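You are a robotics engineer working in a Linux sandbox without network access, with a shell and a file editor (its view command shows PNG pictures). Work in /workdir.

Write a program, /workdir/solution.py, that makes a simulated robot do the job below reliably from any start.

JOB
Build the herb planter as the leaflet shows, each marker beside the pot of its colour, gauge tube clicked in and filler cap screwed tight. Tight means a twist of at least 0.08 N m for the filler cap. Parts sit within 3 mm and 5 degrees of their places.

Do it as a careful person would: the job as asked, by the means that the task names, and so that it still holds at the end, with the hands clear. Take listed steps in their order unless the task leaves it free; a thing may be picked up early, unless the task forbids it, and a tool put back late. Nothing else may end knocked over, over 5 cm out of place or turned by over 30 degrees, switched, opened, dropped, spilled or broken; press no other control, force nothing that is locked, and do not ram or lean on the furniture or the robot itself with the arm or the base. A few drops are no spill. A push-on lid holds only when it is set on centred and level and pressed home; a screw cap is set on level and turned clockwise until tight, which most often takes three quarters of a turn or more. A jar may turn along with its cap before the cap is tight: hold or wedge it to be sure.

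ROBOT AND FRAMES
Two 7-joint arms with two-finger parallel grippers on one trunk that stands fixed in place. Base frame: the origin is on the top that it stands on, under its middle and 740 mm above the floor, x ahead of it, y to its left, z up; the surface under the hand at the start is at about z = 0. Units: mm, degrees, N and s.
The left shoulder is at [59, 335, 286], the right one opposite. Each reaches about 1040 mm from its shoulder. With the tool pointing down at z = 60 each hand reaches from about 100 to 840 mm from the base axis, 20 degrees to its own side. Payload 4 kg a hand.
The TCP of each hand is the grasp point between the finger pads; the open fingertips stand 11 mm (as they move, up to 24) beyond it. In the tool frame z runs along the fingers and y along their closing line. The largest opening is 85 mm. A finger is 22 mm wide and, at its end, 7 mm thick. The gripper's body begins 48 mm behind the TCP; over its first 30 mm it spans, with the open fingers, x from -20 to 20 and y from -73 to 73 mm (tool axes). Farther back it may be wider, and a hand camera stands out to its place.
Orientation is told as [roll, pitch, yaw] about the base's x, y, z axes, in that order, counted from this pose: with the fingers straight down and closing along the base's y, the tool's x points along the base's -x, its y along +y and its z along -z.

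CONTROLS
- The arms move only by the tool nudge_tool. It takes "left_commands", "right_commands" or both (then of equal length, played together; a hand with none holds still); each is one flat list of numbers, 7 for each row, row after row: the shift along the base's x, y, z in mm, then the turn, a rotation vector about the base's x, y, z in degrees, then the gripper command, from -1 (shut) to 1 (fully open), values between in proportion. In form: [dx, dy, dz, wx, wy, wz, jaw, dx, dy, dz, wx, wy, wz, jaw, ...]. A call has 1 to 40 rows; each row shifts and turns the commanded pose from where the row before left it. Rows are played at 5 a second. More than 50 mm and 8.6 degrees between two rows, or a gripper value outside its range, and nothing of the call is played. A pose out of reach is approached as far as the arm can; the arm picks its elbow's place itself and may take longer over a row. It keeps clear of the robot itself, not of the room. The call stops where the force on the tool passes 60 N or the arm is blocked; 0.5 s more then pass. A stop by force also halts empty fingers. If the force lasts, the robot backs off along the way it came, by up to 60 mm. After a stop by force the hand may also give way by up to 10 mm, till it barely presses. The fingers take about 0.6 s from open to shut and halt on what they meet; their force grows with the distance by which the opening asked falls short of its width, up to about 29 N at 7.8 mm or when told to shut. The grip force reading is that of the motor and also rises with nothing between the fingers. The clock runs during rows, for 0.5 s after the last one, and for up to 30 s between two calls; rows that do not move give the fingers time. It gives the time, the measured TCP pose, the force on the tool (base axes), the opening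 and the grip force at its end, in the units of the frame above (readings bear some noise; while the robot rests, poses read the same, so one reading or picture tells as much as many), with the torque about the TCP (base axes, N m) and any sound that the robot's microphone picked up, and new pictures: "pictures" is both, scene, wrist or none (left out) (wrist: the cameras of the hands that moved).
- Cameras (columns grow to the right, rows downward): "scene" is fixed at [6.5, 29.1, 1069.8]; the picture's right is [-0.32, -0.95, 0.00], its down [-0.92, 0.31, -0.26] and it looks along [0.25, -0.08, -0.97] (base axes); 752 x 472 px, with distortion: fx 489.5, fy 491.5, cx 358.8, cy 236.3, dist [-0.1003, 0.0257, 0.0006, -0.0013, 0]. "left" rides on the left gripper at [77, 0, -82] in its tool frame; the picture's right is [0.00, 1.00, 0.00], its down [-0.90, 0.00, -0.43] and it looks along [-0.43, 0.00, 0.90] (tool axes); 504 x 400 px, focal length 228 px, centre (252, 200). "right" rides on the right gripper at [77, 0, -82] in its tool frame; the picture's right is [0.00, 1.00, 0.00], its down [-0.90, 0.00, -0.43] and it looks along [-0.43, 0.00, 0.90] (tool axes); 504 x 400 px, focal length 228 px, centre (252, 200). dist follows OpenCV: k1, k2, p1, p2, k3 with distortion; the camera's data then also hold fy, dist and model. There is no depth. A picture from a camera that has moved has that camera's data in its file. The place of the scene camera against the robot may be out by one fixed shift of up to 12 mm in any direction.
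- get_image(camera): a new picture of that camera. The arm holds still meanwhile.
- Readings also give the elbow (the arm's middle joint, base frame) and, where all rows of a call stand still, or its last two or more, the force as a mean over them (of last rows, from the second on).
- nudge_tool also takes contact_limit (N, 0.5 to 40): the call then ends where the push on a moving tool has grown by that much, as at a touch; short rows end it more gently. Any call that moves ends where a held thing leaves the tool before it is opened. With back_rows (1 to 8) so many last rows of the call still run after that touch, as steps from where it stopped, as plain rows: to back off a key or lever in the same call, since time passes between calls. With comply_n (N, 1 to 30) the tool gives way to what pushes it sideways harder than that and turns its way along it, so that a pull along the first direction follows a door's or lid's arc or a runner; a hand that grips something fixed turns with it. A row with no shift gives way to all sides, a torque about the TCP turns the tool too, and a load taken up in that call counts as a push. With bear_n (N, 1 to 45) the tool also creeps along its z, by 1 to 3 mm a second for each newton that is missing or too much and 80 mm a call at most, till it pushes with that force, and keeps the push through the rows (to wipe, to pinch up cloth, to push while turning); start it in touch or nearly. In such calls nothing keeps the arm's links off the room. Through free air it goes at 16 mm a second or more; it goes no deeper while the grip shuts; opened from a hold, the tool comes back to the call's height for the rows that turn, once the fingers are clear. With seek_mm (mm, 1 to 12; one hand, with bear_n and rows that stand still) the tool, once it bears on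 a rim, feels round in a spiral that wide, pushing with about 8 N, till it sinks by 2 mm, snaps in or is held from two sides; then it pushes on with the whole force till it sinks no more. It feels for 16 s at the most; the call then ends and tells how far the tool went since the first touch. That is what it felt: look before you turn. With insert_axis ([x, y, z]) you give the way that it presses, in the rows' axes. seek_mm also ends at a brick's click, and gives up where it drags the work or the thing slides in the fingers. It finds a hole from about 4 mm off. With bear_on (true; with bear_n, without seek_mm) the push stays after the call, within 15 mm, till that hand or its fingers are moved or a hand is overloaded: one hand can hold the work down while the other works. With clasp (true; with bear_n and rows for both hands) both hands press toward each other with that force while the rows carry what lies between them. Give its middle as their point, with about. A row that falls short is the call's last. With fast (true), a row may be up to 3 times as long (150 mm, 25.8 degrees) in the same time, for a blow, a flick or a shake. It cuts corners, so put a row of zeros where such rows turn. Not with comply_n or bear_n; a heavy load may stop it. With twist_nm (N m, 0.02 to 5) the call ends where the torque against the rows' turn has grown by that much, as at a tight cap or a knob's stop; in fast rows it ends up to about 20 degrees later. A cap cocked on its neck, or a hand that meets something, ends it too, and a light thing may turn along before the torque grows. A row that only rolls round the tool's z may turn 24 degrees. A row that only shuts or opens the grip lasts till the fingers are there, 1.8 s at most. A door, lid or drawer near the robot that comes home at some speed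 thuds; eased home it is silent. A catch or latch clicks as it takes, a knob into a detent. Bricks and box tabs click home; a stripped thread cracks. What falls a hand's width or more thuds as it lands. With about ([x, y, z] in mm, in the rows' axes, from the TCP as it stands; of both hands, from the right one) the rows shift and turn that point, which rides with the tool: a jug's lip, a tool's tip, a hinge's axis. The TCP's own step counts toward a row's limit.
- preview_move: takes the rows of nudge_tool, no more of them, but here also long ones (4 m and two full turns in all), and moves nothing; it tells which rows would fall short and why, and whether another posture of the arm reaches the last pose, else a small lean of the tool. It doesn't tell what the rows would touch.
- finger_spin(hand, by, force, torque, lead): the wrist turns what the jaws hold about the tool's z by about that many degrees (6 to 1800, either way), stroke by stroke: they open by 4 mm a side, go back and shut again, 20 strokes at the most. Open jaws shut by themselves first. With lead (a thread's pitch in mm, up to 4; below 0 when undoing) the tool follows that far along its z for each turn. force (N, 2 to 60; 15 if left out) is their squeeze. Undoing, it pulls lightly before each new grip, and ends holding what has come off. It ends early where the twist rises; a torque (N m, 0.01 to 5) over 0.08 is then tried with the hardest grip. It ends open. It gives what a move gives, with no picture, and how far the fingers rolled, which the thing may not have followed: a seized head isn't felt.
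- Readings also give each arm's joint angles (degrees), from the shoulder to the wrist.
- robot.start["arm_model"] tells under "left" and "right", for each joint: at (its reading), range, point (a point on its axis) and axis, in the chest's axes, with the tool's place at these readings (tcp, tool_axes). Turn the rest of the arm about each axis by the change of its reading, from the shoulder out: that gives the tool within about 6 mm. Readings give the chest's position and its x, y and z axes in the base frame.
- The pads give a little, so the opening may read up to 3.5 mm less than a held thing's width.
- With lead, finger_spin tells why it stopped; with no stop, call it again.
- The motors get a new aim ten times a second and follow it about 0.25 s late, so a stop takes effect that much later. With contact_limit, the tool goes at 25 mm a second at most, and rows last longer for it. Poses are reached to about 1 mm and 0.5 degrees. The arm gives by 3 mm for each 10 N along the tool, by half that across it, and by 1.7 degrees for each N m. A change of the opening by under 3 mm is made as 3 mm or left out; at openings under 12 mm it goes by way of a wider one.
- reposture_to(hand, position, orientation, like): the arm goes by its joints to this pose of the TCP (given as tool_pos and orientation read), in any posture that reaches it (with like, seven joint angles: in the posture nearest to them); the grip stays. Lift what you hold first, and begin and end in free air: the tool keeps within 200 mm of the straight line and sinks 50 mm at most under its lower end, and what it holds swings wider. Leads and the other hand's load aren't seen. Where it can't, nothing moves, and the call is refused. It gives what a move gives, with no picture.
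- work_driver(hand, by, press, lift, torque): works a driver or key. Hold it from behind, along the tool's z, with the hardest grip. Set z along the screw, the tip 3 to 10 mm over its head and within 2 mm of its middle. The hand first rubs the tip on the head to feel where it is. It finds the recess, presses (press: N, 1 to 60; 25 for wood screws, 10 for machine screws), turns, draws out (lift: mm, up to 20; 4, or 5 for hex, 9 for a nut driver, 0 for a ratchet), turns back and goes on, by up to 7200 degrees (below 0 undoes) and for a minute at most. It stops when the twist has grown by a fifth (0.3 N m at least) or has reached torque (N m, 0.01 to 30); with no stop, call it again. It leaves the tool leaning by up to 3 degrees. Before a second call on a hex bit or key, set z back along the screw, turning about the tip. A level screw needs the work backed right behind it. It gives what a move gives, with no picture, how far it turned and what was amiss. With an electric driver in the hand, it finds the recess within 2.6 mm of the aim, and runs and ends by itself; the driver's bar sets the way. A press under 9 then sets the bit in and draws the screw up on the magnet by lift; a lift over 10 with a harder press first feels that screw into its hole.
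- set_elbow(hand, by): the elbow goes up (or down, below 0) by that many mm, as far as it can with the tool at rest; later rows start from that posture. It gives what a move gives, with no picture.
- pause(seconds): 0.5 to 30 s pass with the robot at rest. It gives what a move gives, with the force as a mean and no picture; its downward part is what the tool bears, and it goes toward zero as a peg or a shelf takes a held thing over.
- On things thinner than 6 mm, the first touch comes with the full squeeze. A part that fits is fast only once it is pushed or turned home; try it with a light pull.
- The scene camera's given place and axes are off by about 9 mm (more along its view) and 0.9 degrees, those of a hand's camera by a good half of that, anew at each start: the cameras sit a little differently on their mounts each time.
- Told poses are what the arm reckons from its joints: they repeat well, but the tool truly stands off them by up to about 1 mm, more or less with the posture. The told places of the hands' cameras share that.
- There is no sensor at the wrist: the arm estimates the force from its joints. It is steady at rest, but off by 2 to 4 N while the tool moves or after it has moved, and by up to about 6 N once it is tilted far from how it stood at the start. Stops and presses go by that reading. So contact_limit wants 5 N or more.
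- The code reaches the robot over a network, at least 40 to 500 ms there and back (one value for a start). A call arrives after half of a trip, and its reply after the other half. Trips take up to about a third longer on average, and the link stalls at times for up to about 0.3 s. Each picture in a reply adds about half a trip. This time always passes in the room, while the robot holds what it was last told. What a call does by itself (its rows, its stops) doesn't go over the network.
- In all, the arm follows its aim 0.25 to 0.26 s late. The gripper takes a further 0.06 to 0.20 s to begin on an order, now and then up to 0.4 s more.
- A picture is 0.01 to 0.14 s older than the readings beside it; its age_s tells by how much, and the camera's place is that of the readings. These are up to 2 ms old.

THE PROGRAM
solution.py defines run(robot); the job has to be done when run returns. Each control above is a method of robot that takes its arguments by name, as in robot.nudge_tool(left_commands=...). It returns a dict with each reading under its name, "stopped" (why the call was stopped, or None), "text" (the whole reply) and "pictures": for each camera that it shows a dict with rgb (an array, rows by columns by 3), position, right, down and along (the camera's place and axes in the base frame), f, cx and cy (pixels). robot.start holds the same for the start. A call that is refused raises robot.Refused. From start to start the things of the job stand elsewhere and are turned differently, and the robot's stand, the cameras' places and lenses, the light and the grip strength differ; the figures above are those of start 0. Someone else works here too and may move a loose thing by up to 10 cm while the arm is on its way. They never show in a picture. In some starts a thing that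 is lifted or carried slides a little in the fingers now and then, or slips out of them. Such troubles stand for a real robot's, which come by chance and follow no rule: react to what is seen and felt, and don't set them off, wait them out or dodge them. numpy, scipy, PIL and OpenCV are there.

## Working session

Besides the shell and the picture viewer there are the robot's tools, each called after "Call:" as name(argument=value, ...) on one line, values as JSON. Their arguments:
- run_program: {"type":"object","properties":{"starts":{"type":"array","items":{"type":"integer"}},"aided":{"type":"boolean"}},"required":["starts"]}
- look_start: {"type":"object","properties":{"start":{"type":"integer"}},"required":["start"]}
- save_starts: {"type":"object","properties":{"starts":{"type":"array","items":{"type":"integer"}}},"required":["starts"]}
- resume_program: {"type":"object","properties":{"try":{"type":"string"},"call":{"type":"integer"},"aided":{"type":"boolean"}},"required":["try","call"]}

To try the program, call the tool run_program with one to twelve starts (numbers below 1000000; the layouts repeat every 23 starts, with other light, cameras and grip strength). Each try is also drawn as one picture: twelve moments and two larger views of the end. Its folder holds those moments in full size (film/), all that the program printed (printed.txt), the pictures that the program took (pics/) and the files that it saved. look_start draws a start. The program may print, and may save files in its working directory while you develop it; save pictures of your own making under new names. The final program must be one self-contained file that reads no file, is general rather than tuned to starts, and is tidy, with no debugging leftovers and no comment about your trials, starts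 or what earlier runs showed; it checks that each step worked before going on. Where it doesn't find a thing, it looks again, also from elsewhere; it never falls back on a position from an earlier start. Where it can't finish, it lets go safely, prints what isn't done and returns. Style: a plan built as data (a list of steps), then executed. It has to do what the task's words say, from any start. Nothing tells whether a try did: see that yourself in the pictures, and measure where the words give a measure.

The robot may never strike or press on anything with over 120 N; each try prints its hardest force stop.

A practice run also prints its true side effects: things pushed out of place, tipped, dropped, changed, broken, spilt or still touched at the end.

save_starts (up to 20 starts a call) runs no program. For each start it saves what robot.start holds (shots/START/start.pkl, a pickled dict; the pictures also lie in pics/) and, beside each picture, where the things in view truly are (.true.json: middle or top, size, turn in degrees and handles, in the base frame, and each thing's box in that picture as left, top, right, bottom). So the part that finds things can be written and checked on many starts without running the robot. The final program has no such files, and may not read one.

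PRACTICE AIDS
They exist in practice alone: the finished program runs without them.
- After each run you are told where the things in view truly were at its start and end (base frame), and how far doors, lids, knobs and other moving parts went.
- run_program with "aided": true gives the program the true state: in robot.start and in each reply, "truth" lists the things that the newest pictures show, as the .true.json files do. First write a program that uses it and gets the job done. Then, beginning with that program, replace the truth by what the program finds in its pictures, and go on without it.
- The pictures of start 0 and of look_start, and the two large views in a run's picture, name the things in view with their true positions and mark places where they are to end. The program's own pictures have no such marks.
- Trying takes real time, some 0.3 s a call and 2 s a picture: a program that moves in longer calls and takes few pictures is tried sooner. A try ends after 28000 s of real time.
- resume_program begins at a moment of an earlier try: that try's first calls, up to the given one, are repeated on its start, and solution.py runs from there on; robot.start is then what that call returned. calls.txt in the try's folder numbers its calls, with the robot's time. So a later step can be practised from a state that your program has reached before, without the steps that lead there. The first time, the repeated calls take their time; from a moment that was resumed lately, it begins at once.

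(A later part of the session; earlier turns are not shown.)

```bash
cd /workdir && cat src/30_arm.py src/35_hand.py src/40_sight.py
```

```text
# ---------------------------------------------------------------- arms

UPPER_ARM, FOREARM, WRIST_TO_TCP = 420.8, 314.4, 309.5
FULL_OPENING = 85.0
MOUNT = Pose(turn([0, -25.5, 0]) @ turn([0, 0, 90]), (77, 0, -82))
OVERLOOKING = vec(0, 0, 0, 55, 0, 105, 0)
PARKED = vec(0, -15, 0, 70, 0, 80, 0)
STRETCHED = vec(0, 20, 0, 85, 0, 75, 0)


class Trouble(Exception):
    """A step went wrong in a way that another attempt may mend."""


class Lost(Trouble):
    """A thing is not where it was last seen."""

    def __init__(self, thing, around):
        super().__init__(f"the {thing} was not found")
        self.thing, self.around = thing, around


def camera_pose(picture):
    u, _, vt = np.linalg.svd(np.array([picture["right"], picture["down"], picture["along"]], float).T)
    return Pose(u @ vt, picture["position"])


class Arm:
    """Moves one arm and keeps track of its commanded pose. Joint angles are signed as on the right arm."""

    def __init__(self, robot, name):
        self.robot, self.name = robot, name
        self.side = 1 if name == "left" else -1
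        self.signs = vec(-self.side, 1, -self.side, 1, -self.side, 1, -self.side)
        self.shoulder = vec(60, 330 * self.side, 285.7)
        self.reply = robot.start
        self.opening = FULL_OPENING
        self.aim = self.told()
        self.mount, self.calibrated, self.tint = MOUNT, False, None

    def read(self, what):
        return np.array(self.reply[f"{self.name}_{what}"], float)

    @property
    def width(self):
        return float(self.read("gripper_width"))

    @property
    def joints(self):
        return self.read("joint angles") * self.signs

    def told(self):
        picture = (self.reply.get("pictures") or {}).get(self.name)
        if picture is not None:
            return camera_pose(picture) @ MOUNT.inv()
        spin = Rotation.from_euler("xyz", self.read("orientation"), degrees=True).as_matrix()
        return Pose(spin @ TOOL_DOWN, self.read("tool_pos"))

    def forward(self, q):
        """Elbow, wrist and tool pose at these joint angles."""
        upper = turn([0, 0, q[0]]) @ turn([0, q[1], 0])
        fore = upper @ turn([0, 0, -q[2]]) @ turn([0, q[3], 0])
        hand = fore @ turn([0, 0, -q[4]]) @ turn([0, q[5], 0]) @ turn([0, 0, 180 - q[6]])
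        elbow = self.shoulder + UPPER_ARM * upper[:, 2]
        wrist = elbow + FOREARM * fore[:, 2]
        return elbow, wrist, Pose(hand, wrist + WRIST_TO_TCP * hand[:, 2])

    def inverse(self, tool, swivel=0.0):
        """Joint angles with the elbow up, and their strain: 0 in easy postures, 1 at the joints' ends."""
        out = tool.p - WRIST_TO_TCP * tool.R[:, 2] - self.shoulder
        span, flat = np.linalg.norm(out), np.hypot(*out[:2])
        bend = np.degrees(np.arccos(np.clip((span ** 2 - UPPER_ARM ** 2 - FOREARM ** 2) / (2 * UPPER_ARM * FOREARM), -1, 1)))
        fore = turn([0, 0, -swivel]) @ turn([0, bend, 0])
        x, y, z = UPPER_ARM * UP + FOREARM * fore[:, 2]
        ahead = np.sqrt(max(flat ** 2 - y ** 2, 0))
        q = vec(heading(out) - heading((ahead, y)), heading((out[2], ahead)) - heading((z, x)), swivel, bend, 0, 0, 0)
        M = (turn([0, 0, q[0]]) @ turn([0, q[1], 0]) @ fore).T @ tool.R
        q[4:] = -heading(M[:, 2]), angle_between(M[:, 2], UP), wrap(180 - heading((-M[2, 0], M[2, 1])))
        strain = max(0, (q[3] - 132) / 10, (span - 665) / 50, (q[5] - 92) / 20, (32 - q[5]) / 20, (abs(q[4]) - 55) / 50,
                     (abs(q[6]) - 128) / 37, (abs(q[0]) - 120) / 40, (-self.side * q[0] - 85) / 15, (150 - ahead) / 40,
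                     abs(swivel) / 60)
        if abs(q[6]) > 150 and not swivel and q[1] > 20:        # the elbow swings aside to spare the last joint
            eased = [self.inverse(tool, 1.5 * (limit - q[6] % 360)) for limit in (150, 210)]
            return min((q, strain), *eased, key=lambda posture: posture[1])
        return q, strain

    def play(self, poses, hold=1, picture=False, **options):
        """Send the tool through the poses, one a row; gives the reason if it was stopped."""
        poses = list(poses) + [poses[-1] if poses else self.aim] * hold
        jaw = float(np.clip(2 * self.opening / FULL_OPENING - 1, -1, 1))
        for first in range(0, len(poses), 40):
            rows = []
            for pose in poses[first:first + 40]:
                rows += [*(pose.p - self.aim.p), *rotvec_of(pose.R @ self.aim.R.T), jaw]
                self.aim = pose
            if picture and first + 40 >= len(poses):
                options["pictures"] = "wrist"
            self.reply = self.robot.nudge_tool(**{f"{self.name}_commands": [float(x) for x in rows]}, **options)
            if self.reply["stopped"] or "bear_n" in options:
                self.aim = self.told()
                return self.reply["stopped"]
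        return None

    def path(self, targets, step=25.0):
        """Poses along straight ways through the targets, with a still one at each corner."""
        poses, last = [], self.aim
        for target in targets:
            spin, shift = rotvec_of(target.R @ last.R.T), target.p - last.p
            count = int(max(1, np.ceil(np.linalg.norm(shift) / step), np.ceil(np.linalg.norm(spin) / 8)))
            poses += poses[-1:] + [Pose(turn(spin * t) @ last.R, last.p + t * shift) for t in np.arange(1, count + 1) / count]
            last = target
        return poses

    def arrived(self, target):
        if self.reply["stopped"]:
            self.aim = self.told()
            raise Trouble(f"the {self.name} arm was stopped: {self.reply['stopped']}")
        told = self.told()
        if np.linalg.norm(told.p - target.p) > 6 or np.linalg.norm(rotvec_of(told.R @ target.R.T)) > 3:
            self.aim = told
            log("   short", target.p, six(target, told), self.joints, self.inverse(target))  #dbg
            raise Trouble(f"the {self.name} arm fell short")
        self.aim = target

    def move(self, *targets, step=25.0, picture=False):
        """Go straight from target to target through free air."""
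        self.play(self.path(targets, step), 2 if picture else 1, picture)
        self.arrived(targets[-1])

    def feel(self, target, force, step=3.0):
        """Go straight toward target until something pushes back; gives how far above it the tool has stayed."""
        self.play(self.path([target], step), contact_limit=force)
        return self.told().p[2] - target.p[2]

    def swing(self, target):
        """Go by the joints through free air, into the posture with the elbow up."""
        orientation = Rotation.from_matrix(target.R @ TOOL_DOWN).as_euler("xyz", degrees=True)
        self.reply = self.robot.reposture_to(hand=self.name, position=target.p.tolist(), orientation=orientation.tolist(),
                                             like=(self.inverse(target)[0] * self.signs).tolist())
        self.arrived(target)

    def relax(self):
        """Press no more: the commanded height follows the tool's."""
        self.play([self.aim.raised(self.told().p[2] - self.aim.p[2])], hold=0)

    def grip(self, opening):
        self.opening = float(np.clip(opening, 0, FULL_OPENING))
        self.play([], hold=2)
        return self.width

    def picture(self):
        if self.name not in (self.reply.get("pictures") or {}):
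            self.reply = {**self.reply, **self.robot.get_image(camera=self.name)}
        return self.reply["pictures"][self.name]


# ---------------------------------------------------------------- hand

def fingertip(opening):
    """How far the fingertips stand beyond the TCP."""
    return 11 + 54 * (np.sqrt(1 - ((opening / 2 - 5.1) / 57.15) ** 2) - 0.756)


def hand_pieces(opening):
    """The gripper as frustums along the tool's z; each end is (z, x from, x to, y from, y to)."""
    tip, half, knuckle = fingertip(opening), opening / 2, 66 + opening / 12
    finger = [((tip, -11, 11, half, half + 7), (tip - 7, -11, 11, half, half + 7)),
              ((tip - 7, -11, 11, half, half + 12), (tip - 42, -13, 13, half, half + 15)),
              ((tip - 42, -18, 18, max(half - 4, 1), half + 24), (tip - 55, -18, 18, max(half - 8, 1), half + 34)),
              ((tip - 55, -18, 18, max(half - 8, 1), half + 34), (-72, -20, 20, 5, knuckle)),
              ((-72, -20, 20, 0, knuckle), (-95, -20, 20, 0, 60))]
    mirrored = [tuple((z, x0, x1, -y1, -y0) for z, x0, x1, y0, y1 in ends) for ends in finger]
    return finger + mirrored + [((-70, -32, 32, -40, 40), (-160, -40, 40, -42, 42))]


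CAMERA_BODY = ((-72, 35, 98, -48, 48), (-135, 35, 112, -48, 48))


@functools.lru_cache(None)
def hand_points(opening):
    """Points all over the gripper and its camera, in the tool's frame."""
    points = []
    for ends in hand_pieces(opening) + [CAMERA_BODY]:
        step = 7 if ends[0][0] > -30 else 14
        for z, x0, x1, y0, y1 in np.linspace(*ends, int((ends[0][0] - ends[1][0]) / step / 1.5) + 2):
            xs, ys = np.meshgrid(np.linspace(x0, x1, int((x1 - x0) / step) + 2), np.linspace(y0, y1, int((y1 - y0) / step) + 2))
            points.append(np.c_[xs.ravel(), ys.ravel(), np.full(xs.size, z)])
    return np.vstack(points)


# ---------------------------------------------------------------- pictures

EDGE_BINS = 8
TABLE_TINT = vec(0.19, 0.02)
# hue in the plane of warmth and greenness, its leeway, and the saturation from which it begins and is full
HUES = {"green": (85, 25, 0.1, 0.2), "purple": (-105, 20, 0.1, 0.2), "yellow": (18, 6.5, 0.3, 0.5),
        "orange": (-3, 6, 0.4, 0.55), "red": (-17, 7, 0.28, 0.5), "blue": (180, 25, 0.25, 0.45),
        "wood": (4, 9, 0.26, 0.33)}


def sample(image, uv):
    grid = uv.reshape(-1, uv.shape[-2], 2).astype(np.float32)
    return cv2.remap(image, grid, None, cv2.INTER_LINEAR, borderMode=cv2.BORDER_CONSTANT).reshape(*uv.shape[:-1], -1)


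def ramp(x, low, high):
    return np.clip((x - low) / (high - low), 0, 1)


class View:
    """One picture of a hand's camera, with its edges and colours."""

    def __init__(self, arm, picture):
        self.arm, self.opening = arm, arm.width
        self.tool = camera_pose(picture) @ MOUNT.inv()
        self.focal, self.centre = picture["f"], vec(picture["cx"] - 0.5, picture["cy"] - 0.5)
        self.rgb = np.asarray(picture["rgb"])  #dbg
        rgb = np.asarray(picture["rgb"], np.float32)
        red, green, blue = cv2.split(np.log(cv2.GaussianBlur(rgb, (0, 0), 0.8) + 6))
        self.chroma = np.dstack([red - blue, green - (red + blue) / 2])     # warmth and greenness

        red, green, blue = cv2.split(cv2.GaussianBlur(rgb / np.float32([1.18, 1.03, 0.84]), (0, 0), 0.7))
        light = (red + green + blue) / 3
        planes = np.dstack([light, red - blue, 1.3 * green - 0.65 * (red + blue)])
        self.gx, self.gy = cv2.Sobel(planes, cv2.CV_32F, 1, 0) / 8, cv2.Sobel(planes, cv2.CV_32F, 0, 1) / 8
        xx, yy, xy = (self.gx ** 2).sum(2), (self.gy ** 2).sum(2), (self.gx * self.gy).sum(2)
        level = cv2.GaussianBlur(light, (0, 0), 3) + 40
        self.faint = level * max(0.012, 1.6 * float(np.median((np.sqrt(xx + yy) / level)[:220])))
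        power = np.hypot(xx - yy, 2 * xy) + 1e-6
        sure = 255 * power / (power + 2 * self.faint ** 2)
        self.edges = [np.uint8(sure * ramp(((xx - yy) * np.cos(a) + 2 * xy * np.sin(a)) / power, 0.5, 0.9))
                      for a in np.float32(np.arange(EDGE_BINS) * 2 * np.pi / EDGE_BINS)]
        self.cache, self.narrowed = {}, None

    @property
    def camera(self):
        return self.tool @ self.arm.mount

    def pixels(self, local):
        return local[..., :2] / np.maximum(local[..., 2:], 1) * self.focal + self.centre

    def project(self, points):
        return self.pixels(self.camera.inv()(points))

    def cached(self, key, make):
        if key not in self.cache:
            self.cache[key] = make()
        return self.cache[key]

    @property
    def clear(self):
        """1 where the picture is not covered by the hand's own fingers."""
        def make():
            mask = np.zeros(self.faint.shape, np.uint8)
            for ends in hand_pieces(self.opening):
                corners = [(x, y, max(z, -100)) for z, x0, x1, y0, y1 in ends for x in (x0, x1) for y in (y0, y1)]
                uv = np.clip(self.pixels(self.arm.mount.inv()(corners)), -3000, 3000)
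                cv2.fillConvexPoly(mask, cv2.convexHull(np.int32(uv)), 1)
            mask = 1 - cv2.dilate(mask, np.ones((7, 7) if self.arm.calibrated else (45, 45), np.uint8))
            mask[:3] = mask[-36:] = mask[:, :3] = mask[:, -3:] = 0
            return mask
        return self.cached(("clear", self.arm.calibrated), make) if self.narrowed is None else self.narrowed

    def lookup(self, local, shifts=np.zeros((1, 3))):
        """Pixel numbers of points in the camera's frame, a row for each shift; those outside land on the border."""
        x, y, z = (np.float32(shifts[:, i, None]) + np.float32(local[:, i]) for i in range(3))
        scale = np.float32(self.focal) / np.maximum(z, 1)
        (height, width), (cx, cy) = self.faint.shape, np.float32(self.centre + 0.5)
        return np.int32(np.clip(y * scale + cy, 0, height - 1)) * width + np.int32(np.clip(x * scale + cx, 0, width - 1))

    def is_clear(self, local):
        return self.clear.take(self.lookup(local)[0]) > 0

    def shows(self, points):
        return self.is_clear(self.camera.inv()(points))

    def edge_maps(self, slack):
        """For each direction, how surely an edge runs within slack pixels."""
        disc = cv2.getStructuringElement(cv2.MORPH_ELLIPSE, (2 * slack + 1,) * 2)
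        return self.cached(slack, lambda: np.array([cv2.dilate(plane, disc) for plane in self.edges]))

    def colour_map(self, colour):
        """How well each pixel fits a colour, from 0 to 1; the table's own colour sets the white."""
        def make():
            warm, green = cv2.split(self.chroma - (self.arm.tint - TABLE_TINT).astype(np.float32))
            if colour == "pale":
                return (1 - ramp(warm, 0.09, 0.17)) * ramp(warm, -0.3, -0.2) * (1 - ramp(np.abs(green), 0.06, 0.12))
            if colour == "felt":
                around = cv2.medianBlur(np.uint8(np.clip(128 + 400 * warm, 0, 255)), 41) / np.float32(400) - 0.32
                return (ramp(around - warm, 0.03, 0.09) * (1 - ramp(np.abs(warm), 0.17, 0.25))
                        * (1 - ramp(np.abs(green - 0.15 * warm), 0.05, 0.1)))
            hue, near, weak, strong = HUES[colour]
            off = np.abs(wrap(np.degrees(np.arctan2(green, warm)) - hue))
            return ramp(np.hypot(warm, green), weak, strong) * (1 - ramp(off, near, 2 * near))
        return self.cached(colour, make)

    def without(self, placed_shapes):
        """The same view with whatever these shapes cover left out."""
        mask = self.clear.copy()
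        for shape, pose in placed_shapes:
            for lump in shape.lumps():
                local = self.camera.inv()(pose(lump))
                if local[:, 2].min() > 20:
                    hull = cv2.convexHull(np.int32(np.clip(self.pixels(local), -3000, 3000)))
                    cv2.fillConvexPoly(mask, hull, 0)
                    cv2.polylines(mask, [hull], True, 0, 3)
        view = copy.copy(self)
        view.narrowed = mask
        return view

    def nearest_edges(self, uv, normals, radius):
        """For each pixel, the way along its normal to the likeliest edge, and how sure that edge is."""
        steps = np.arange(-radius - 1, radius + 1.01, 0.5)
        probes = uv[:, None] + steps[None, :, None] * normals[:, None]
        gx, gy = sample(self.gx, probes), sample(self.gy, probes)
        nx, ny = normals[:, None, :1], normals[:, None, 1:]
        across, along = np.linalg.norm(gx * nx + gy * ny, axis=2), np.linalg.norm(gx * ny - gy * nx, axis=2)
        strength = np.maximum(across - along, 0)[:, 1:-1] / (sample(self.faint, uv[None])[0] + 1e-3)
        sure = strength ** 2 / (strength ** 2 + 1) * ((across[:, 1:-1] >= across[:, :-2]) & (across[:, 1:-1] > across[:, 2:]))
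        best = (sure * (1 + 0.1 * np.minimum(strength, 5)) * np.exp(-(steps[1:-1] / radius) ** 2)).argmax(1)
        rows = np.arange(len(uv))
        a, b, c = across[rows, best], across[rows, best + 1], across[rows, best + 2]
        return steps[best + 1] + 0.25 * np.clip((a - c) / np.minimum(a - 2 * b + c, -1e-6), -1, 1), sure[rows, best]


# ---------------------------------------------------------------- fitting shapes to pictures

def hidden(points, view, blockers):
    """Which points are behind one of the blockers."""
    behind = np.zeros(len(points), bool)
    for shape, pose in blockers:
        behind |= shape.hides(pose.inv()(points), pose.inv()(view.camera.p), skin=-1.0)
    return behind


def seen_outline(shape, pose, view, blockers=()):
    """The edge points of a shape that the camera faces, in the camera's frame, and their normals in the picture."""
    camera = view.camera
    eye = pose.inv()(camera.p)
    points, tangents = shape.outline(eye)
    keep = ~shape.hides(points, eye) & ~hidden(pose(points), view, blockers)
    local = camera.inv() @ pose
    points, tangents = local(points[keep]), tangents[keep] @ local.R.T
    run = unit(tangents[:, :2] - points[:, :2] * tangents[:, 2:] / np.maximum(points[:, 2:], 1))
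    return points, np.c_[-run[:, 1], run[:, 0]]


def edge_terms(shape, pose, view, radius, blockers):
    """Pixel gaps between a shape's edges and the picture's, their weights, and how they change with the points."""
    points, normals = seen_outline(shape, pose, view, blockers)
    keep = view.is_clear(points)
    points, normals = points[keep], normals[keep]
    if not len(points):
        return points, points, np.zeros(0), np.zeros(0)
    gaps, weights = view.nearest_edges(view.pixels(points), normals, radius)
    slopes = view.focal / points[:, 2:] * np.c_[normals, -(normals * points[:, :2]).sum(1) / points[:, 2]]
    return points, slopes, gaps, weights


def robust_step(slopes, gaps, weights, radius, offset, spread):
    """The change of the unknowns that closes the gaps best, given how far they already are from their prior."""
    step = np.zeros(len(spread))
    for _ in range(5):
        weighted = slopes * (weights / (1 + ((gaps - slopes @ step) / (0.4 * radius)) ** 2) ** 2)[:, None]
        step = np.linalg.solve(slopes.T @ weighted + np.diag(spread ** -2.0), weighted.T @ gaps - offset / spread ** 2)
    return step


def nudged(pose, change, pivot, axes):
    """A pose turned about its own point pivot and shifted; change is in mm and degrees along axes."""
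    spin = turn(axes @ change[3:])
    return Pose(spin @ pose.R, pose(pivot) + axes @ change[:3] - spin @ pose.R @ pivot)


def refine(shape, pose, views, spread, radii=(5, 3, 2, 1.5, 1.5), blockers=(), axes=np.eye(3), pivot=np.zeros(3)):
    """Fit a shape's pose to the pictures' edges. Gives the pose and the share of its edges that were found."""
    spread, offset, support = np.maximum(vec(*spread), 1e-3), np.zeros(6), 0.0
    for radius in radii:
        rows, gaps, weights = [], [], []
        for view in views:
            points, slopes, gap, weight = edge_terms(shape, pose, view, radius, blockers)
            camera = view.camera
            slopes = slopes @ camera.R.T
            rows.append(np.c_[slopes @ axes, np.radians(np.cross(camera(points) - pose(pivot), slopes)) @ axes])
            gaps.append(gap)
            weights.append(weight)
        rows, gaps, weights = np.vstack(rows), np.concatenate(gaps), np.concatenate(weights)
        step = robust_step(rows, gaps, weights, radius, offset, spread)
        pose, offset = nudged(pose, step, pivot, axes), offset + step
        support = float((weights * np.exp(-((gaps - rows @ step) / 1.3) ** 2)).sum() / (len(gaps) + 8))
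    return pose, support


def edge_scores(shape, pose, shifts, views, step):
    """How well the pictures' edges bear out a shape at each of the shifts from pose, which lie step mm apart."""
    total, count = np.zeros(len(shifts)), np.zeros(len(shifts))
    tiles = np.floor(shifts[:, :2] / 100) @ (1, 1000)
    for tile in np.unique(tiles):
        inside = np.nonzero(tiles == tile)[0]
        middle = shifts[inside].mean(0)
        for view in views:
            points, normals = seen_outline(shape, pose.shifted(middle), view)
            thin = slice(None, None, len(points) // 90 + 1)
            points, normals = points[thin], normals[thin]
            depth = np.median(points[:, 2])
            if depth < 40:
                continue
            bins = np.rint(np.arctan2(normals[:, 1], normals[:, 0]) * EDGE_BINS / np.pi).astype(int) % EDGE_BINS
            where = view.lookup(points, (shifts[inside] - middle) @ view.camera.R)
            shown = view.clear.take(where)
            slack = int(min(0.55 * step * view.focal / depth, 5))
            total[inside] += (view.edge_maps(slack).take(where + bins * view.faint.size) * shown).sum(1) / (255 * len(points))
            count[inside] += shown.mean(1)
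    return total / (count + 0.25)


def grid(x0, x1, y0, y1, step):
    xs, ys = np.meshgrid(np.arange(x0, x1 + 1e-6, step), np.arange(y0, y1 + 1e-6, step))
    return np.c_[xs.ravel(), ys.ravel(), np.zeros(xs.size)]


# ---------------------------------------------------------------- where the cameras truly sit

def seat_roughly(arm, kind, pose, views):
    """Shift the camera on its hand until the pictures agree on where a large thing stands; gives that pose."""
    shifts = np.vstack([grid(-21, 21, -21, 21, 3) + UP * z for z in range(-15, 16, 5)])
    rows, gaps, weights, turns = [], [], [], []
    for view in views:
        if view.shows(pose(kind.spots)).mean() > 0.5:
            start = pose.shifted(shifts[edge_scores(kind.shape, pose, shifts, [view], 4).argmax()])
            own, support = refine(kind.shape, start, [view], (4, 4, 4, 0, 0, 2))
            rows.append(np.c_[-view.camera.R, np.eye(3)[:, :2]])
            gaps.append(own.p - pose.p * (1, 1, 0))
            weights += [support ** 2] * 3
            turns.append(wrap(own.yaw - pose.yaw))
    if len(rows) < 2:
        raise Trouble(f"the {arm.name} camera has not seen enough of the {kind.name}")
    step = robust_step(np.vstack(rows), np.concatenate(gaps), np.array(weights), 20, np.zeros(5), np.full(5, 10.0))
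    arm.mount, arm.calibrated = arm.mount.shifted(arm.mount.R @ step[:3]), True
    return upright(*pose.p[:2] + step[3:], 0, pose.yaw + np.median(turns))


def seat_finely(arm, placed_shapes, views, radii):
    """Fit the camera's seat on its hand together with shapes that stand on the table; gives their poses."""
    shapes, poses = map(list, zip(*placed_shapes))
    spread = vec(4, 4, 4, 0.7, 0.7, 0.7, *[4, 4, 2] * len(shapes))
    offset = np.zeros(len(spread))
    for radius in radii:
        rows, gaps, weights = [], [], []
        for view, (i, shape) in itertools.product(views, enumerate(shapes)):
            others = [placed for k, placed in enumerate(placed_shapes) if k != i]
            points, slopes, gap, weight = edge_terms(shape, poses[i], view, radius, others)
            outer = slopes @ view.camera.R.T
            row = np.zeros((len(gap), len(spread)))
            row[:, :6] = -np.c_[slopes, np.radians(np.cross(points, slopes))]
            row[:, 6 + 3 * i:9 + 3 * i] = np.c_[outer[:, :2], np.radians(np.cross(view.camera(points) - poses[i].p, outer)[:, 2])]
            rows.append(row)
            gaps.append(gap)
            weights.append(weight)
        step = robust_step(np.vstack(rows), np.concatenate(gaps), np.concatenate(weights), radius, offset, spread)
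        offset += step
        arm.mount = arm.mount @ Pose(turn(step[3:6]), step[:3])
        poses = [upright(*pose.p[:2] + change[:2], 0, pose.yaw + change[2]) for pose, change in zip(poses, step[6:].reshape(-1, 3))]
    return poses
```

```bash
cd /workdir && cat src/45_search.py src/50_room.py src/55_table.py src/60_bench.py
```

```text
# ---------------------------------------------------------------- looking for parts

def colour_scores(colour, points, shifts, views):
    """How well the pictures show a colour at the points, for each of the shifts."""
    total, count = np.zeros(len(shifts)), np.zeros(len(shifts))
    for view in views:
        camera = view.camera
        where = view.lookup(camera.inv()(points), shifts @ camera.R)
        shown = view.clear.take(where)
        total += (view.colour_map(colour).take(where) * shown).mean(1)
        count += shown.mean(1)
    return total / (count + 0.1)


def edge_share(shape, pose, views, blockers=()):
    """The share of a shape's edges that the pictures show."""
    found = total = 0.0
    for view in views:
        _, _, gaps, weights = edge_terms(shape, pose, view, 2, blockers)
        found += (weights * np.exp(-(gaps / 1.5) ** 2)).sum()
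        total += len(gaps)
    return found / (total + 12)


def judge(kind, colour, pose, views, blockers=()):
    """How surely a part is at this pose, from 0 to 1."""
    spots, tints = pose(kind.spots), []
    for view in views:
        shown = spots[view.shows(spots) & ~hidden(spots, view, blockers)]
        tints += list(view.colour_map(colour).take(view.lookup(view.camera.inv()(shown))[0]))
    return edge_share(kind.shape, pose, views, blockers) * float(ramp(sum(tints) / (len(tints) + 0.1 * len(spots)), 0.1, 0.7))


def resting_poses(kind, lying):
    """Ways that a part may rest, in groups that differ by a turn only, each with its core over the origin."""
    ways = [(0, kind.core, kind.period)] + [(tilt, height, 360) for tilt, height in kind.lying if lying]
    reach = np.linalg.norm(kind.hull - kind.pivot, axis=1)
    for tilt, height, period in ways:
        stride = np.degrees(1.5 * kind.step / np.median(reach[reach > np.median(reach) - 1e-6]))
        spins = [turn([0, 0, yaw]) @ turn([tilt, 0, 0]) for yaw in np.arange(0, max(period, 1), min(stride, 15))]
        yield [Pose(R, UP * height - R @ kind.pivot) for R in spins]


def search(kind, colour, whole_views, places, count, lying, blockers):
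    """The likeliest poses of a part whose core is over one of the places, best first, each with its score."""
    views, rough = [view.without(blockers) for view in whole_views], []
    for group in resting_poses(kind, lying):
        telling = group[0](kind.spots if len(group) == 1 else kind.pivot[None])
        near = np.vstack([part[colour_scores(colour, telling, part, views) > 0.35]
                          for part in np.array_split(places, len(places) // 8000 + 1)])
        for pose in group:
            tints = colour_scores(colour, pose(kind.spots), near, views)
            best = np.argsort(-tints)[:min((tints > 0.35).sum(), 12000 // len(group))]
            shifts, tints = near[best], tints[best]
            if len(shifts):
                scores = edge_scores(kind.shape, pose, shifts, views, kind.step) * np.sqrt(tints)
                rough += [(scores[i], pose, shifts[i]) for i in np.argsort(-scores)[:40 * count]]
    picked = []
    for _, pose, shift in sorted(rough, key=lambda entry: -entry[0]):
        if len(picked) < 3 + 3 * count and not any(
                np.linalg.norm(shift - near) < 5 * kind.step and np.trace(pose.R @ other.R.T) > 2.7 for other, near in picked):
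            picked.append((pose, shift))
    results = []
    for pose, shift in picked:
        lies = pose.tilt > 1
        spread = (4, 4, 2, *[3 * kind.askew * lies] * 2, 8 if kind.period or lies else 0)
        for along in (0, -6, 6) if lies else (0,):
            fitted, _ = refine(kind.shape, pose.shifted(shift + along * pose.R[:, 2]), whole_views, spread, (4, 3, 2, 1.5),
                               blockers, pivot=kind.pivot)
            results.append((judge(kind, colour, fitted, whole_views, blockers), fitted))
    distinct = []
    for score, pose in sorted(results, key=lambda entry: -entry[0]):
        if all(np.linalg.norm(pose(kind.pivot) - other(kind.pivot)) > 7 * kind.step for _, other in distinct):
            distinct.append((score, pose))
    return distinct


# ---------------------------------------------------------------- the room and ways through it

CELL, MAP_CORNER, MAP_CELLS = 2.0, vec(-400, -1200), (750, 1200)
WALL, ARMS_APART = 3000.0, 110.0
RISES = (0, 20, 40, 60, 80, 110, 150, 210, 280)
DETOURS = ((), (0.5,), (0, 1))      # at which shares of a swing the arm passes its stretched posture


class Relief:
    """How high things stand over each spot of the table."""

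    def __init__(self, table, placed_shapes, least=0.0):
        self.heights = np.full(MAP_CELLS, least, np.float32)
        self.grown = {}
        for lump in Shape().cone(0, 400, 52, at=(60, 330)).cone(0, 400, 52, at=(60, -330)).box(0, WALL, 190, 40, (-210, 0)).lumps():
            self.add(lump)
        self.heights[:, :self.cells(table(vec(0, -600, 0)))[1]] = WALL
        self.heights[:self.cells(vec(-200, 0))[0]] = WALL
        self.heights[self.cells(table(vec(420, 0, 0)))[0]:] = np.maximum(self.heights[-1], 230)
        for shape, pose in placed_shapes:
            for lump in shape.lumps():
                self.add(pose(lump))

    @staticmethod
    def cells(points):
        index = np.clip(np.rint((points[..., :2] - MAP_CORNER) / CELL), 0, np.subtract(MAP_CELLS, 1)).astype(int)
        return index[..., 0], index[..., 1]

    def add(self, lump):
        rows, columns = self.cells(lump)
        patch = self.heights[rows.min():rows.max() + 1, columns.min():columns.max() + 1]
        inside = np.zeros(patch.shape, np.uint8)
        cv2.fillConvexPoly(inside, cv2.convexHull(np.int32(np.c_[columns - columns.min(), rows - rows.min()])), 1)
        np.maximum(patch, inside * np.float32(lump[:, 2].max()), out=patch)

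    def headroom(self, points, margin):
        """How far each point is above all that stands within margin of it."""
        if margin not in self.grown:
            reach = int(round(margin / CELL))
            square = round(0.36 * reach)
            grown = cv2.dilate(self.heights, np.ones((2 * square + 1,) * 2, np.uint8))
            self.grown[margin] = cv2.dilate(grown, cv2.getStructuringElement(cv2.MORPH_CROSS, (3, 3)), iterations=reach - square)
        return points[..., 2] - self.grown[margin][self.cells(points)]


def bones(arm, joints):
    """Points along the arm from the shoulder to the fingers; it is about 50 mm thick round them."""
    elbow, wrist, tool = arm.forward(joints)
    chain = [arm.shoulder, elbow, wrist, tool(vec(0, 0, -120))]
    t = np.linspace(0, 1, 9)[:, None]
    hand = tool([[70, 0, -100], [0, 30, -60], [0, -30, -60], [0, 0, -20]])
    return np.vstack([a + t * (b - a) for a, b in zip(chain, chain[1:])] + [hand])


class Mover:
    """Takes the hands from place to place, clear of the things on the table and of each other."""

    def __init__(self, robot):
        self.robot = robot
        self.arms = [Arm(robot, name) for name in ("right", "left")]

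    def other(self, arm):
        return self.arms[arm is self.arms[0]]

    def leeway(self, arm, joints, relief, other_joints=PARKED):
        """How much nearer the arm might come to the other one; below 0 where it meets that or anything else."""
        own = bones(arm, joints)
        if relief.headroom(own[12:27], 52).min() < 52 or relief.headroom(own[4:12], 70).min() < -400:
            return -1.0
        return np.linalg.norm(own[:, None] - bones(self.other(arm), other_joints), axis=2).min() - ARMS_APART

    def is_free(self, arm, joints, relief, load=()):
        tool = arm.forward(joints)[2]
        points = np.vstack([hand_points(round(arm.width))[::3], *load])
        return relief.headroom(tool(points), 14).min() > 15 and self.leeway(arm, joints, relief, self.other(arm).joints) > 0

    def way_is_free(self, arm, postures, relief, load):
        for start, end in zip(postures, postures[1:]):
            steps = np.linspace(start, end, int(np.abs((end - start) * vec(1, 1, 1, 1, .5, .7, .3)).max() / 2) + 3)
            if not all(self.is_free(arm, joints, relief, load) for joints in steps[1:]):
                return False
        return True

    def swing(self, arm, target, depth=0):
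        """Go by the joints; a way that the robot refuses is taken in halves, and at last in straight pieces."""
        try:
            arm.swing(target)
        except self.robot.Refused:
            log("   refused", arm.joints, arm.inverse(target), target.p)  #dbg
            if depth == 2:
                return arm.move(target)
            self.swing(arm, arm.forward((arm.joints + arm.inverse(target)[0]) / 2)[2], depth + 1)
            self.swing(arm, target, depth + 1)

    def travel(self, arm, target, relief, load=()):
        """Go up as far as needed, across, and down to target. load holds points of what the hand carries."""
        near = np.linalg.norm((target.p - arm.aim.p)[:2]) < 160 and likeness(target, arm.aim) > 2.9
        for shares, (up, down) in itertools.product(DETOURS, sorted(itertools.product(RISES, repeat=2), key=sum)):
            start, end = arm.aim.raised(up), target.raised(down)
            (first, first_strain), (last, strain) = arm.inverse(start) if up else (arm.joints, 0), arm.inverse(end)
            detour = [STRETCHED + (first + share * (last - first)) * vec(1, 0, 0, 0, 0, 0, 1) for share in shares]
            if (max(first_strain, strain) < 1.3 and self.is_free(arm, first, relief, load) and self.is_free(arm, last, relief, load)
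                    and self.way_is_free(arm, [first, *detour, last], relief, load)):
                if near and not detour:
                    return arm.move(*[start] * (up > 0), *[end] * (down > 0), target, picture=True)
                if up:
                    arm.move(start)
                for pose in [arm.forward(joints)[2] for joints in detour] + [end]:
                    self.swing(arm, pose)
                return arm.move(target, picture=True) if down else None
        raise Trouble(f"the {arm.name} arm has no free way")

    def viewpoint(self, arm, spot, distance, relief, dislike=lambda yaw: 0):
        """The easiest pose from which the hand's camera looks down on spot, if there is one."""
        options = []
        for yaw, pitch in itertools.product(range(0, 360, 15), (10, -5, 25, -20, 40)):
            R = tool_pose((0, 0, 0), yaw, pitch).R
            pose = Pose(R, spot - R @ (distance * turn([0, -10, 0])[:, 2] + arm.mount.p))
            joints, strain = arm.inverse(pose)
            if strain < 0.9:
                cost = 2 * strain + abs(pitch - 10) / 25 + np.abs(joints - arm.joints).max() / 300 + dislike(yaw)
                options.append((cost, pose, joints))
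        for _, pose, joints in sorted(options, key=lambda option: option[0]):
            if relief.headroom(pose(hand_points(85)), 28).min() > 22 and self.leeway(arm, joints, relief) > 25:
                return pose
        return None


def find_furniture(views):
    """The table and the leaflet that stands on it, from pictures that overlook them."""
    shifts = grid(300, 360, -400, 400, 8)
    table = Pose(p=shifts[edge_scores(TABLE, Pose(), shifts, views, 16).argmax()])
    table, _ = refine(TABLE, table, views, (20, 20, 0, 0, 0, 0))
    shifts = grid(100, 300, -200, 200, 8) + table.p
    leaning = [Pose(turn([0, 0, yaw]) @ turn([0, 30, 0])) for yaw in range(-8, 9, 2)]
    scores = np.array([edge_scores(LEAFLET, pose, shifts, views, 12) for pose in leaning])
    which, where = np.unravel_index(scores.argmax(), scores.shape)
    leaflet, _ = refine(LEAFLET, leaning[which].shifted(shifts[where]), views, (20, 20, 0, 0, 0, 3))
    return table, leaflet


# ---------------------------------------------------------------- what stands where

TALLEST_PART = 85.0


@dataclass(eq=False)
class Thing:
    kind: Kind
    colour: str
    place: Pose = None          # in the base frame, or in its host's; None while it is held or not yet seen
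    host: "Thing" = None
    built: bool = False

    @property
    def pose(self):
        return self.place if self.host is None else self.host.pose @ self.place

    def __str__(self):
        return f"{self.colour} {self.kind.name}" if self.colour in POT_HOLES else self.kind.name


class Bench(Mover):
    """Knows the things on the table, and looks for them."""

    def __init__(self, robot, things):
        super().__init__(robot)
        self.things = things
        self.table = self.leaflet = self.hold = None
        self.ghosts = []        # kinds and places where a close look found nothing
        self.failures = []      # arms and tool poses with which something went wrong
        self.fell_at = None     # where the hand was when it lost the part now in work
        self.attempt = None     # the arm and the tool pose now being tried

    def shapes(self, *left_out):
        known = [thing for thing in self.things if thing.place is not None and thing not in left_out]
        return [(LEAFLET, self.leaflet), (STAND, Pose())] + [(thing.kind.shape, thing.pose) for thing in known]

    def parts_of(self, host):
        return [thing for thing in self.things if thing.host is host]

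    def relief(self, *left_out):
        return Relief(self.table, self.shapes(*left_out))

    def skyline(self):
        """The relief for ways across the table, on which a part may stand anywhere."""
        return Relief(self.table, self.shapes(), TALLEST_PART)

    def load(self, arm):
        return self.hold.load if self.hold and self.hold.arm is arm else ()

    def look(self, arm):
        return View(arm, arm.picture())

    def arm_for(self, spot):
        """The hand that is best placed to look at a spot."""
        return min(self.arms, key=lambda arm: (bool(self.load(arm)), abs(np.linalg.norm((spot - arm.shoulder)[:2]) - 450)))

    def take_turn(self, arm):
        """Get the other arm out of this one's way."""
        other = self.other(arm)
        if np.abs(other.joints - PARKED).max() > 8:
            self.travel(other, other.forward(PARKED)[2], self.skyline(), self.load(other))

    def visit(self, arm, spot, distance, dislike=lambda yaw: 0):
        """Views of spot from above: one, or none where the arm cannot get there."""
        relief = self.skyline()
        pose = self.viewpoint(arm, spot, distance, relief, dislike)
        if pose is None:
            return []
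        try:
            self.take_turn(arm)
            self.travel(arm, pose, relief, self.load(arm))
        except Trouble as trouble:  #dbg:except Trouble:
            log("   visit:", trouble)  #dbg
            return []
        mark(arm, "visit")  #dbg
        return [self.look(arm)]

    def sweep(self, stagger=1):
        """Views of the whole table."""
        stations = [self.table(vec(5 + 80 * stagger * (-1) ** i, y, 0)) for i, y in enumerate(range(-480, 481, 120))]
        views = []
        for arm in self.arms:
            for spot in sorted((spot for spot in stations if (spot[1] > 0) == (arm.side > 0)), key=lambda spot: -abs(spot[1])):
                views += self.visit(arm, spot, 330, lambda yaw: abs(wrap(yaw - 90, 180)) / 30)
        return views

    def circle_round(self, arm, pose):
        """Views of a large thing from four sides and from near and far."""
        views, used = [], []
        for distance, aside in ((190, 50), (290, -50), (190, -50), (240, 50)):
            views += self.visit(arm, pose(vec(aside, 0, 30)), distance,
                                lambda yaw: sum(max(0, 85 - abs(wrap(yaw - other))) for other in used) / 10)
            used.append(heading(arm.aim.R[:, 1]) - 90)
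        return views

    def places(self, thing, around, floor):
        """Spots where a thing may rest: on the floor of another thing, or on the table, near a point or all over it."""
        if floor:
            return floor.pose(grid(-108, 108, -82, 82, thing.kind.step) + UP * (DECK_TOP if floor.kind is DECK else TANK_FLOOR))
        spots = self.table(grid(-395, 395, -590, 590, thing.kind.step)) + UP * (thing.built and thing.pose.p[2])
        return spots if around is None else spots[np.linalg.norm((spots - around)[:, :2], axis=1) < 220]

    def credit(self, kind, pose):
        """How far a sighting at this pose is to be believed."""
        return 0.7 ** sum(kind is other and np.linalg.norm(pose(kind.pivot) - spot) < 15 for other, spot in self.ghosts)

    def sightings(self, group, views, around, floor, lying):
        """Poses at which like things show in what the other things leave free of the pictures, each with its score."""
        first = group[0]
        kind, racks = first.kind, [thing for thing in self.things if thing.kind in (FLOAT_RACK, MARKER_RACK)]
        others = self.shapes(*group, *self.parts_of(first), *racks * (first not in racks), *self.things[:2] * bool(floor))
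        furniture = Relief(self.table, [(LEAFLET, self.leaflet)])
        found = search(kind, first.colour, views, self.places(first, around, floor), len(group), lying, others)
        return [(score * self.credit(kind, pose), pose) for score, pose in found
                if furniture.headroom(pose(on_axis(0, kind.core)), 0).min() > -12]

    def gather(self, things, views, around=None, floors=(None,)):
        """Look for things in the pictures; gives those that were not surely seen."""
        doubtful = []
        for (kind, _), group in itertools.groupby(things, lambda thing: (thing.kind, thing.colour)):
            group = list(group)
            for lying in (False, True)[kind in (TUBE, MARKER):1 + bool(kind.lying)]:
                found = sorted((entry for floor in floors for entry in self.sightings(group, views, around, floor, lying)),
                               key=lambda entry: -entry[0])
                if sum(score > kind.sure for score, _ in found) >= len(group):
                    break
            for view in views:
                view.cache.clear()
            log("   gather", group[0], ' | '.join('%.2f %s %.0f %.0f' % (s, p.p, p.yaw, p.tilt) for s, p in found[:len(group) + 1]))  #dbg
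            for thing, (score, pose) in zip(group, found + [(0, None)] * len(group)):
                if score > kind.sure or (thing.place is None and score > 0.6 * kind.sure):
                    thing.place = pose
                if score <= kind.sure:
                    doubtful.append(thing)
        return doubtful

    def hunt(self, thing, around, fallen=False):
        """Look for a thing near a point, then from other sides, then all over the table; tells if it was surely seen."""
        tank, deck = self.things[:2]
        floors = (None, deck if deck.built else tank)[:1 + (fallen and thing is not deck)]
        arm, spot, views, used = self.arm_for(around), around * (1, 1, 0), [], []
        for distance in (300, 230, 300, 230):
            views += self.visit(arm, spot, distance, lambda yaw: sum(max(0, 120 - abs(wrap(yaw - other))) for other in used) / 20)
            used.append(heading(arm.aim.R[:, 1]) - 90)
            if len(views) > 1 and not self.gather([thing], views, spot, floors):
                snap("hunt_%s" % thing, views[-2:], [(thing.kind.shape, thing.pose)])  #dbg
                return True
        for stagger in (1, -1):
            views += self.sweep(stagger)
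            if not self.gather([thing], views, None, floors):
                return True
        return False

    def survey(self):
        """Find the furniture, the cameras' true seats and all the things."""
        for arm in self.arms:
            arm.move(arm.aim.raised(max(0, 330 - arm.aim.p[2])))
        for arm in self.arms:
            self.swing(arm, arm.forward(OVERLOOKING)[2])
        for arm in self.arms: mark(arm, "park")  #dbg
        overview = [self.look(arm) for arm in self.arms]
        self.table, self.leaflet = find_furniture(overview)
        views = self.sweep()
        spots = self.table(grid(-250, 150, -550, 550, 10))
        for arm in self.arms:
            arm.tint = np.median(np.vstack([sample(view.chroma, view.project(spots)[None])[0][view.shows(spots)]
                                            for view in overview + views if view.arm is arm]), 0)
        tank = self.things[0]
        if self.gather([tank], views):
            views += self.sweep(-1)
            if self.gather([tank], views):
                raise Trouble("the tank was not found")
        for arm in self.arms[::-1]:
            views += self.circle_round(arm, tank.pose)
        own = {arm: [view for view in views if view.arm is arm] for arm in self.arms}
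        for arm in self.arms:
            tank.place = seat_roughly(arm, TANK, tank.pose, own[arm])
            tank.place, = seat_finely(arm, [(TANK.shape, tank.pose)], own[arm], (4, 3, 3, 2, 2, 1.5))
            log("  seat", arm.name, seat(arm), arm.tint)  #dbg
        large = [thing for thing in self.things if thing.kind in (TANK, DECK, POT, CAP)]
        unseen = self.gather(large, views)
        for arm in self.arms:
            seat_finely(arm, [(thing.kind.shape, upright(*thing.pose.p[:2], 0, thing.pose.yaw)) for thing in large
                              if thing not in unseen and thing.pose.tilt < 30], own[arm], (4, 3, 3, 2, 2, 2, 1.5, 1.5))
            log("  seat", arm.name, seat(arm))  #dbg
        doubtful = self.gather([thing for thing in self.things if thing in unseen or thing not in large], views)
        if doubtful:
            self.gather(doubtful, views + self.sweep(-1))
        snap("survey", views, self.shapes()[2:], 1)  #dbg
```

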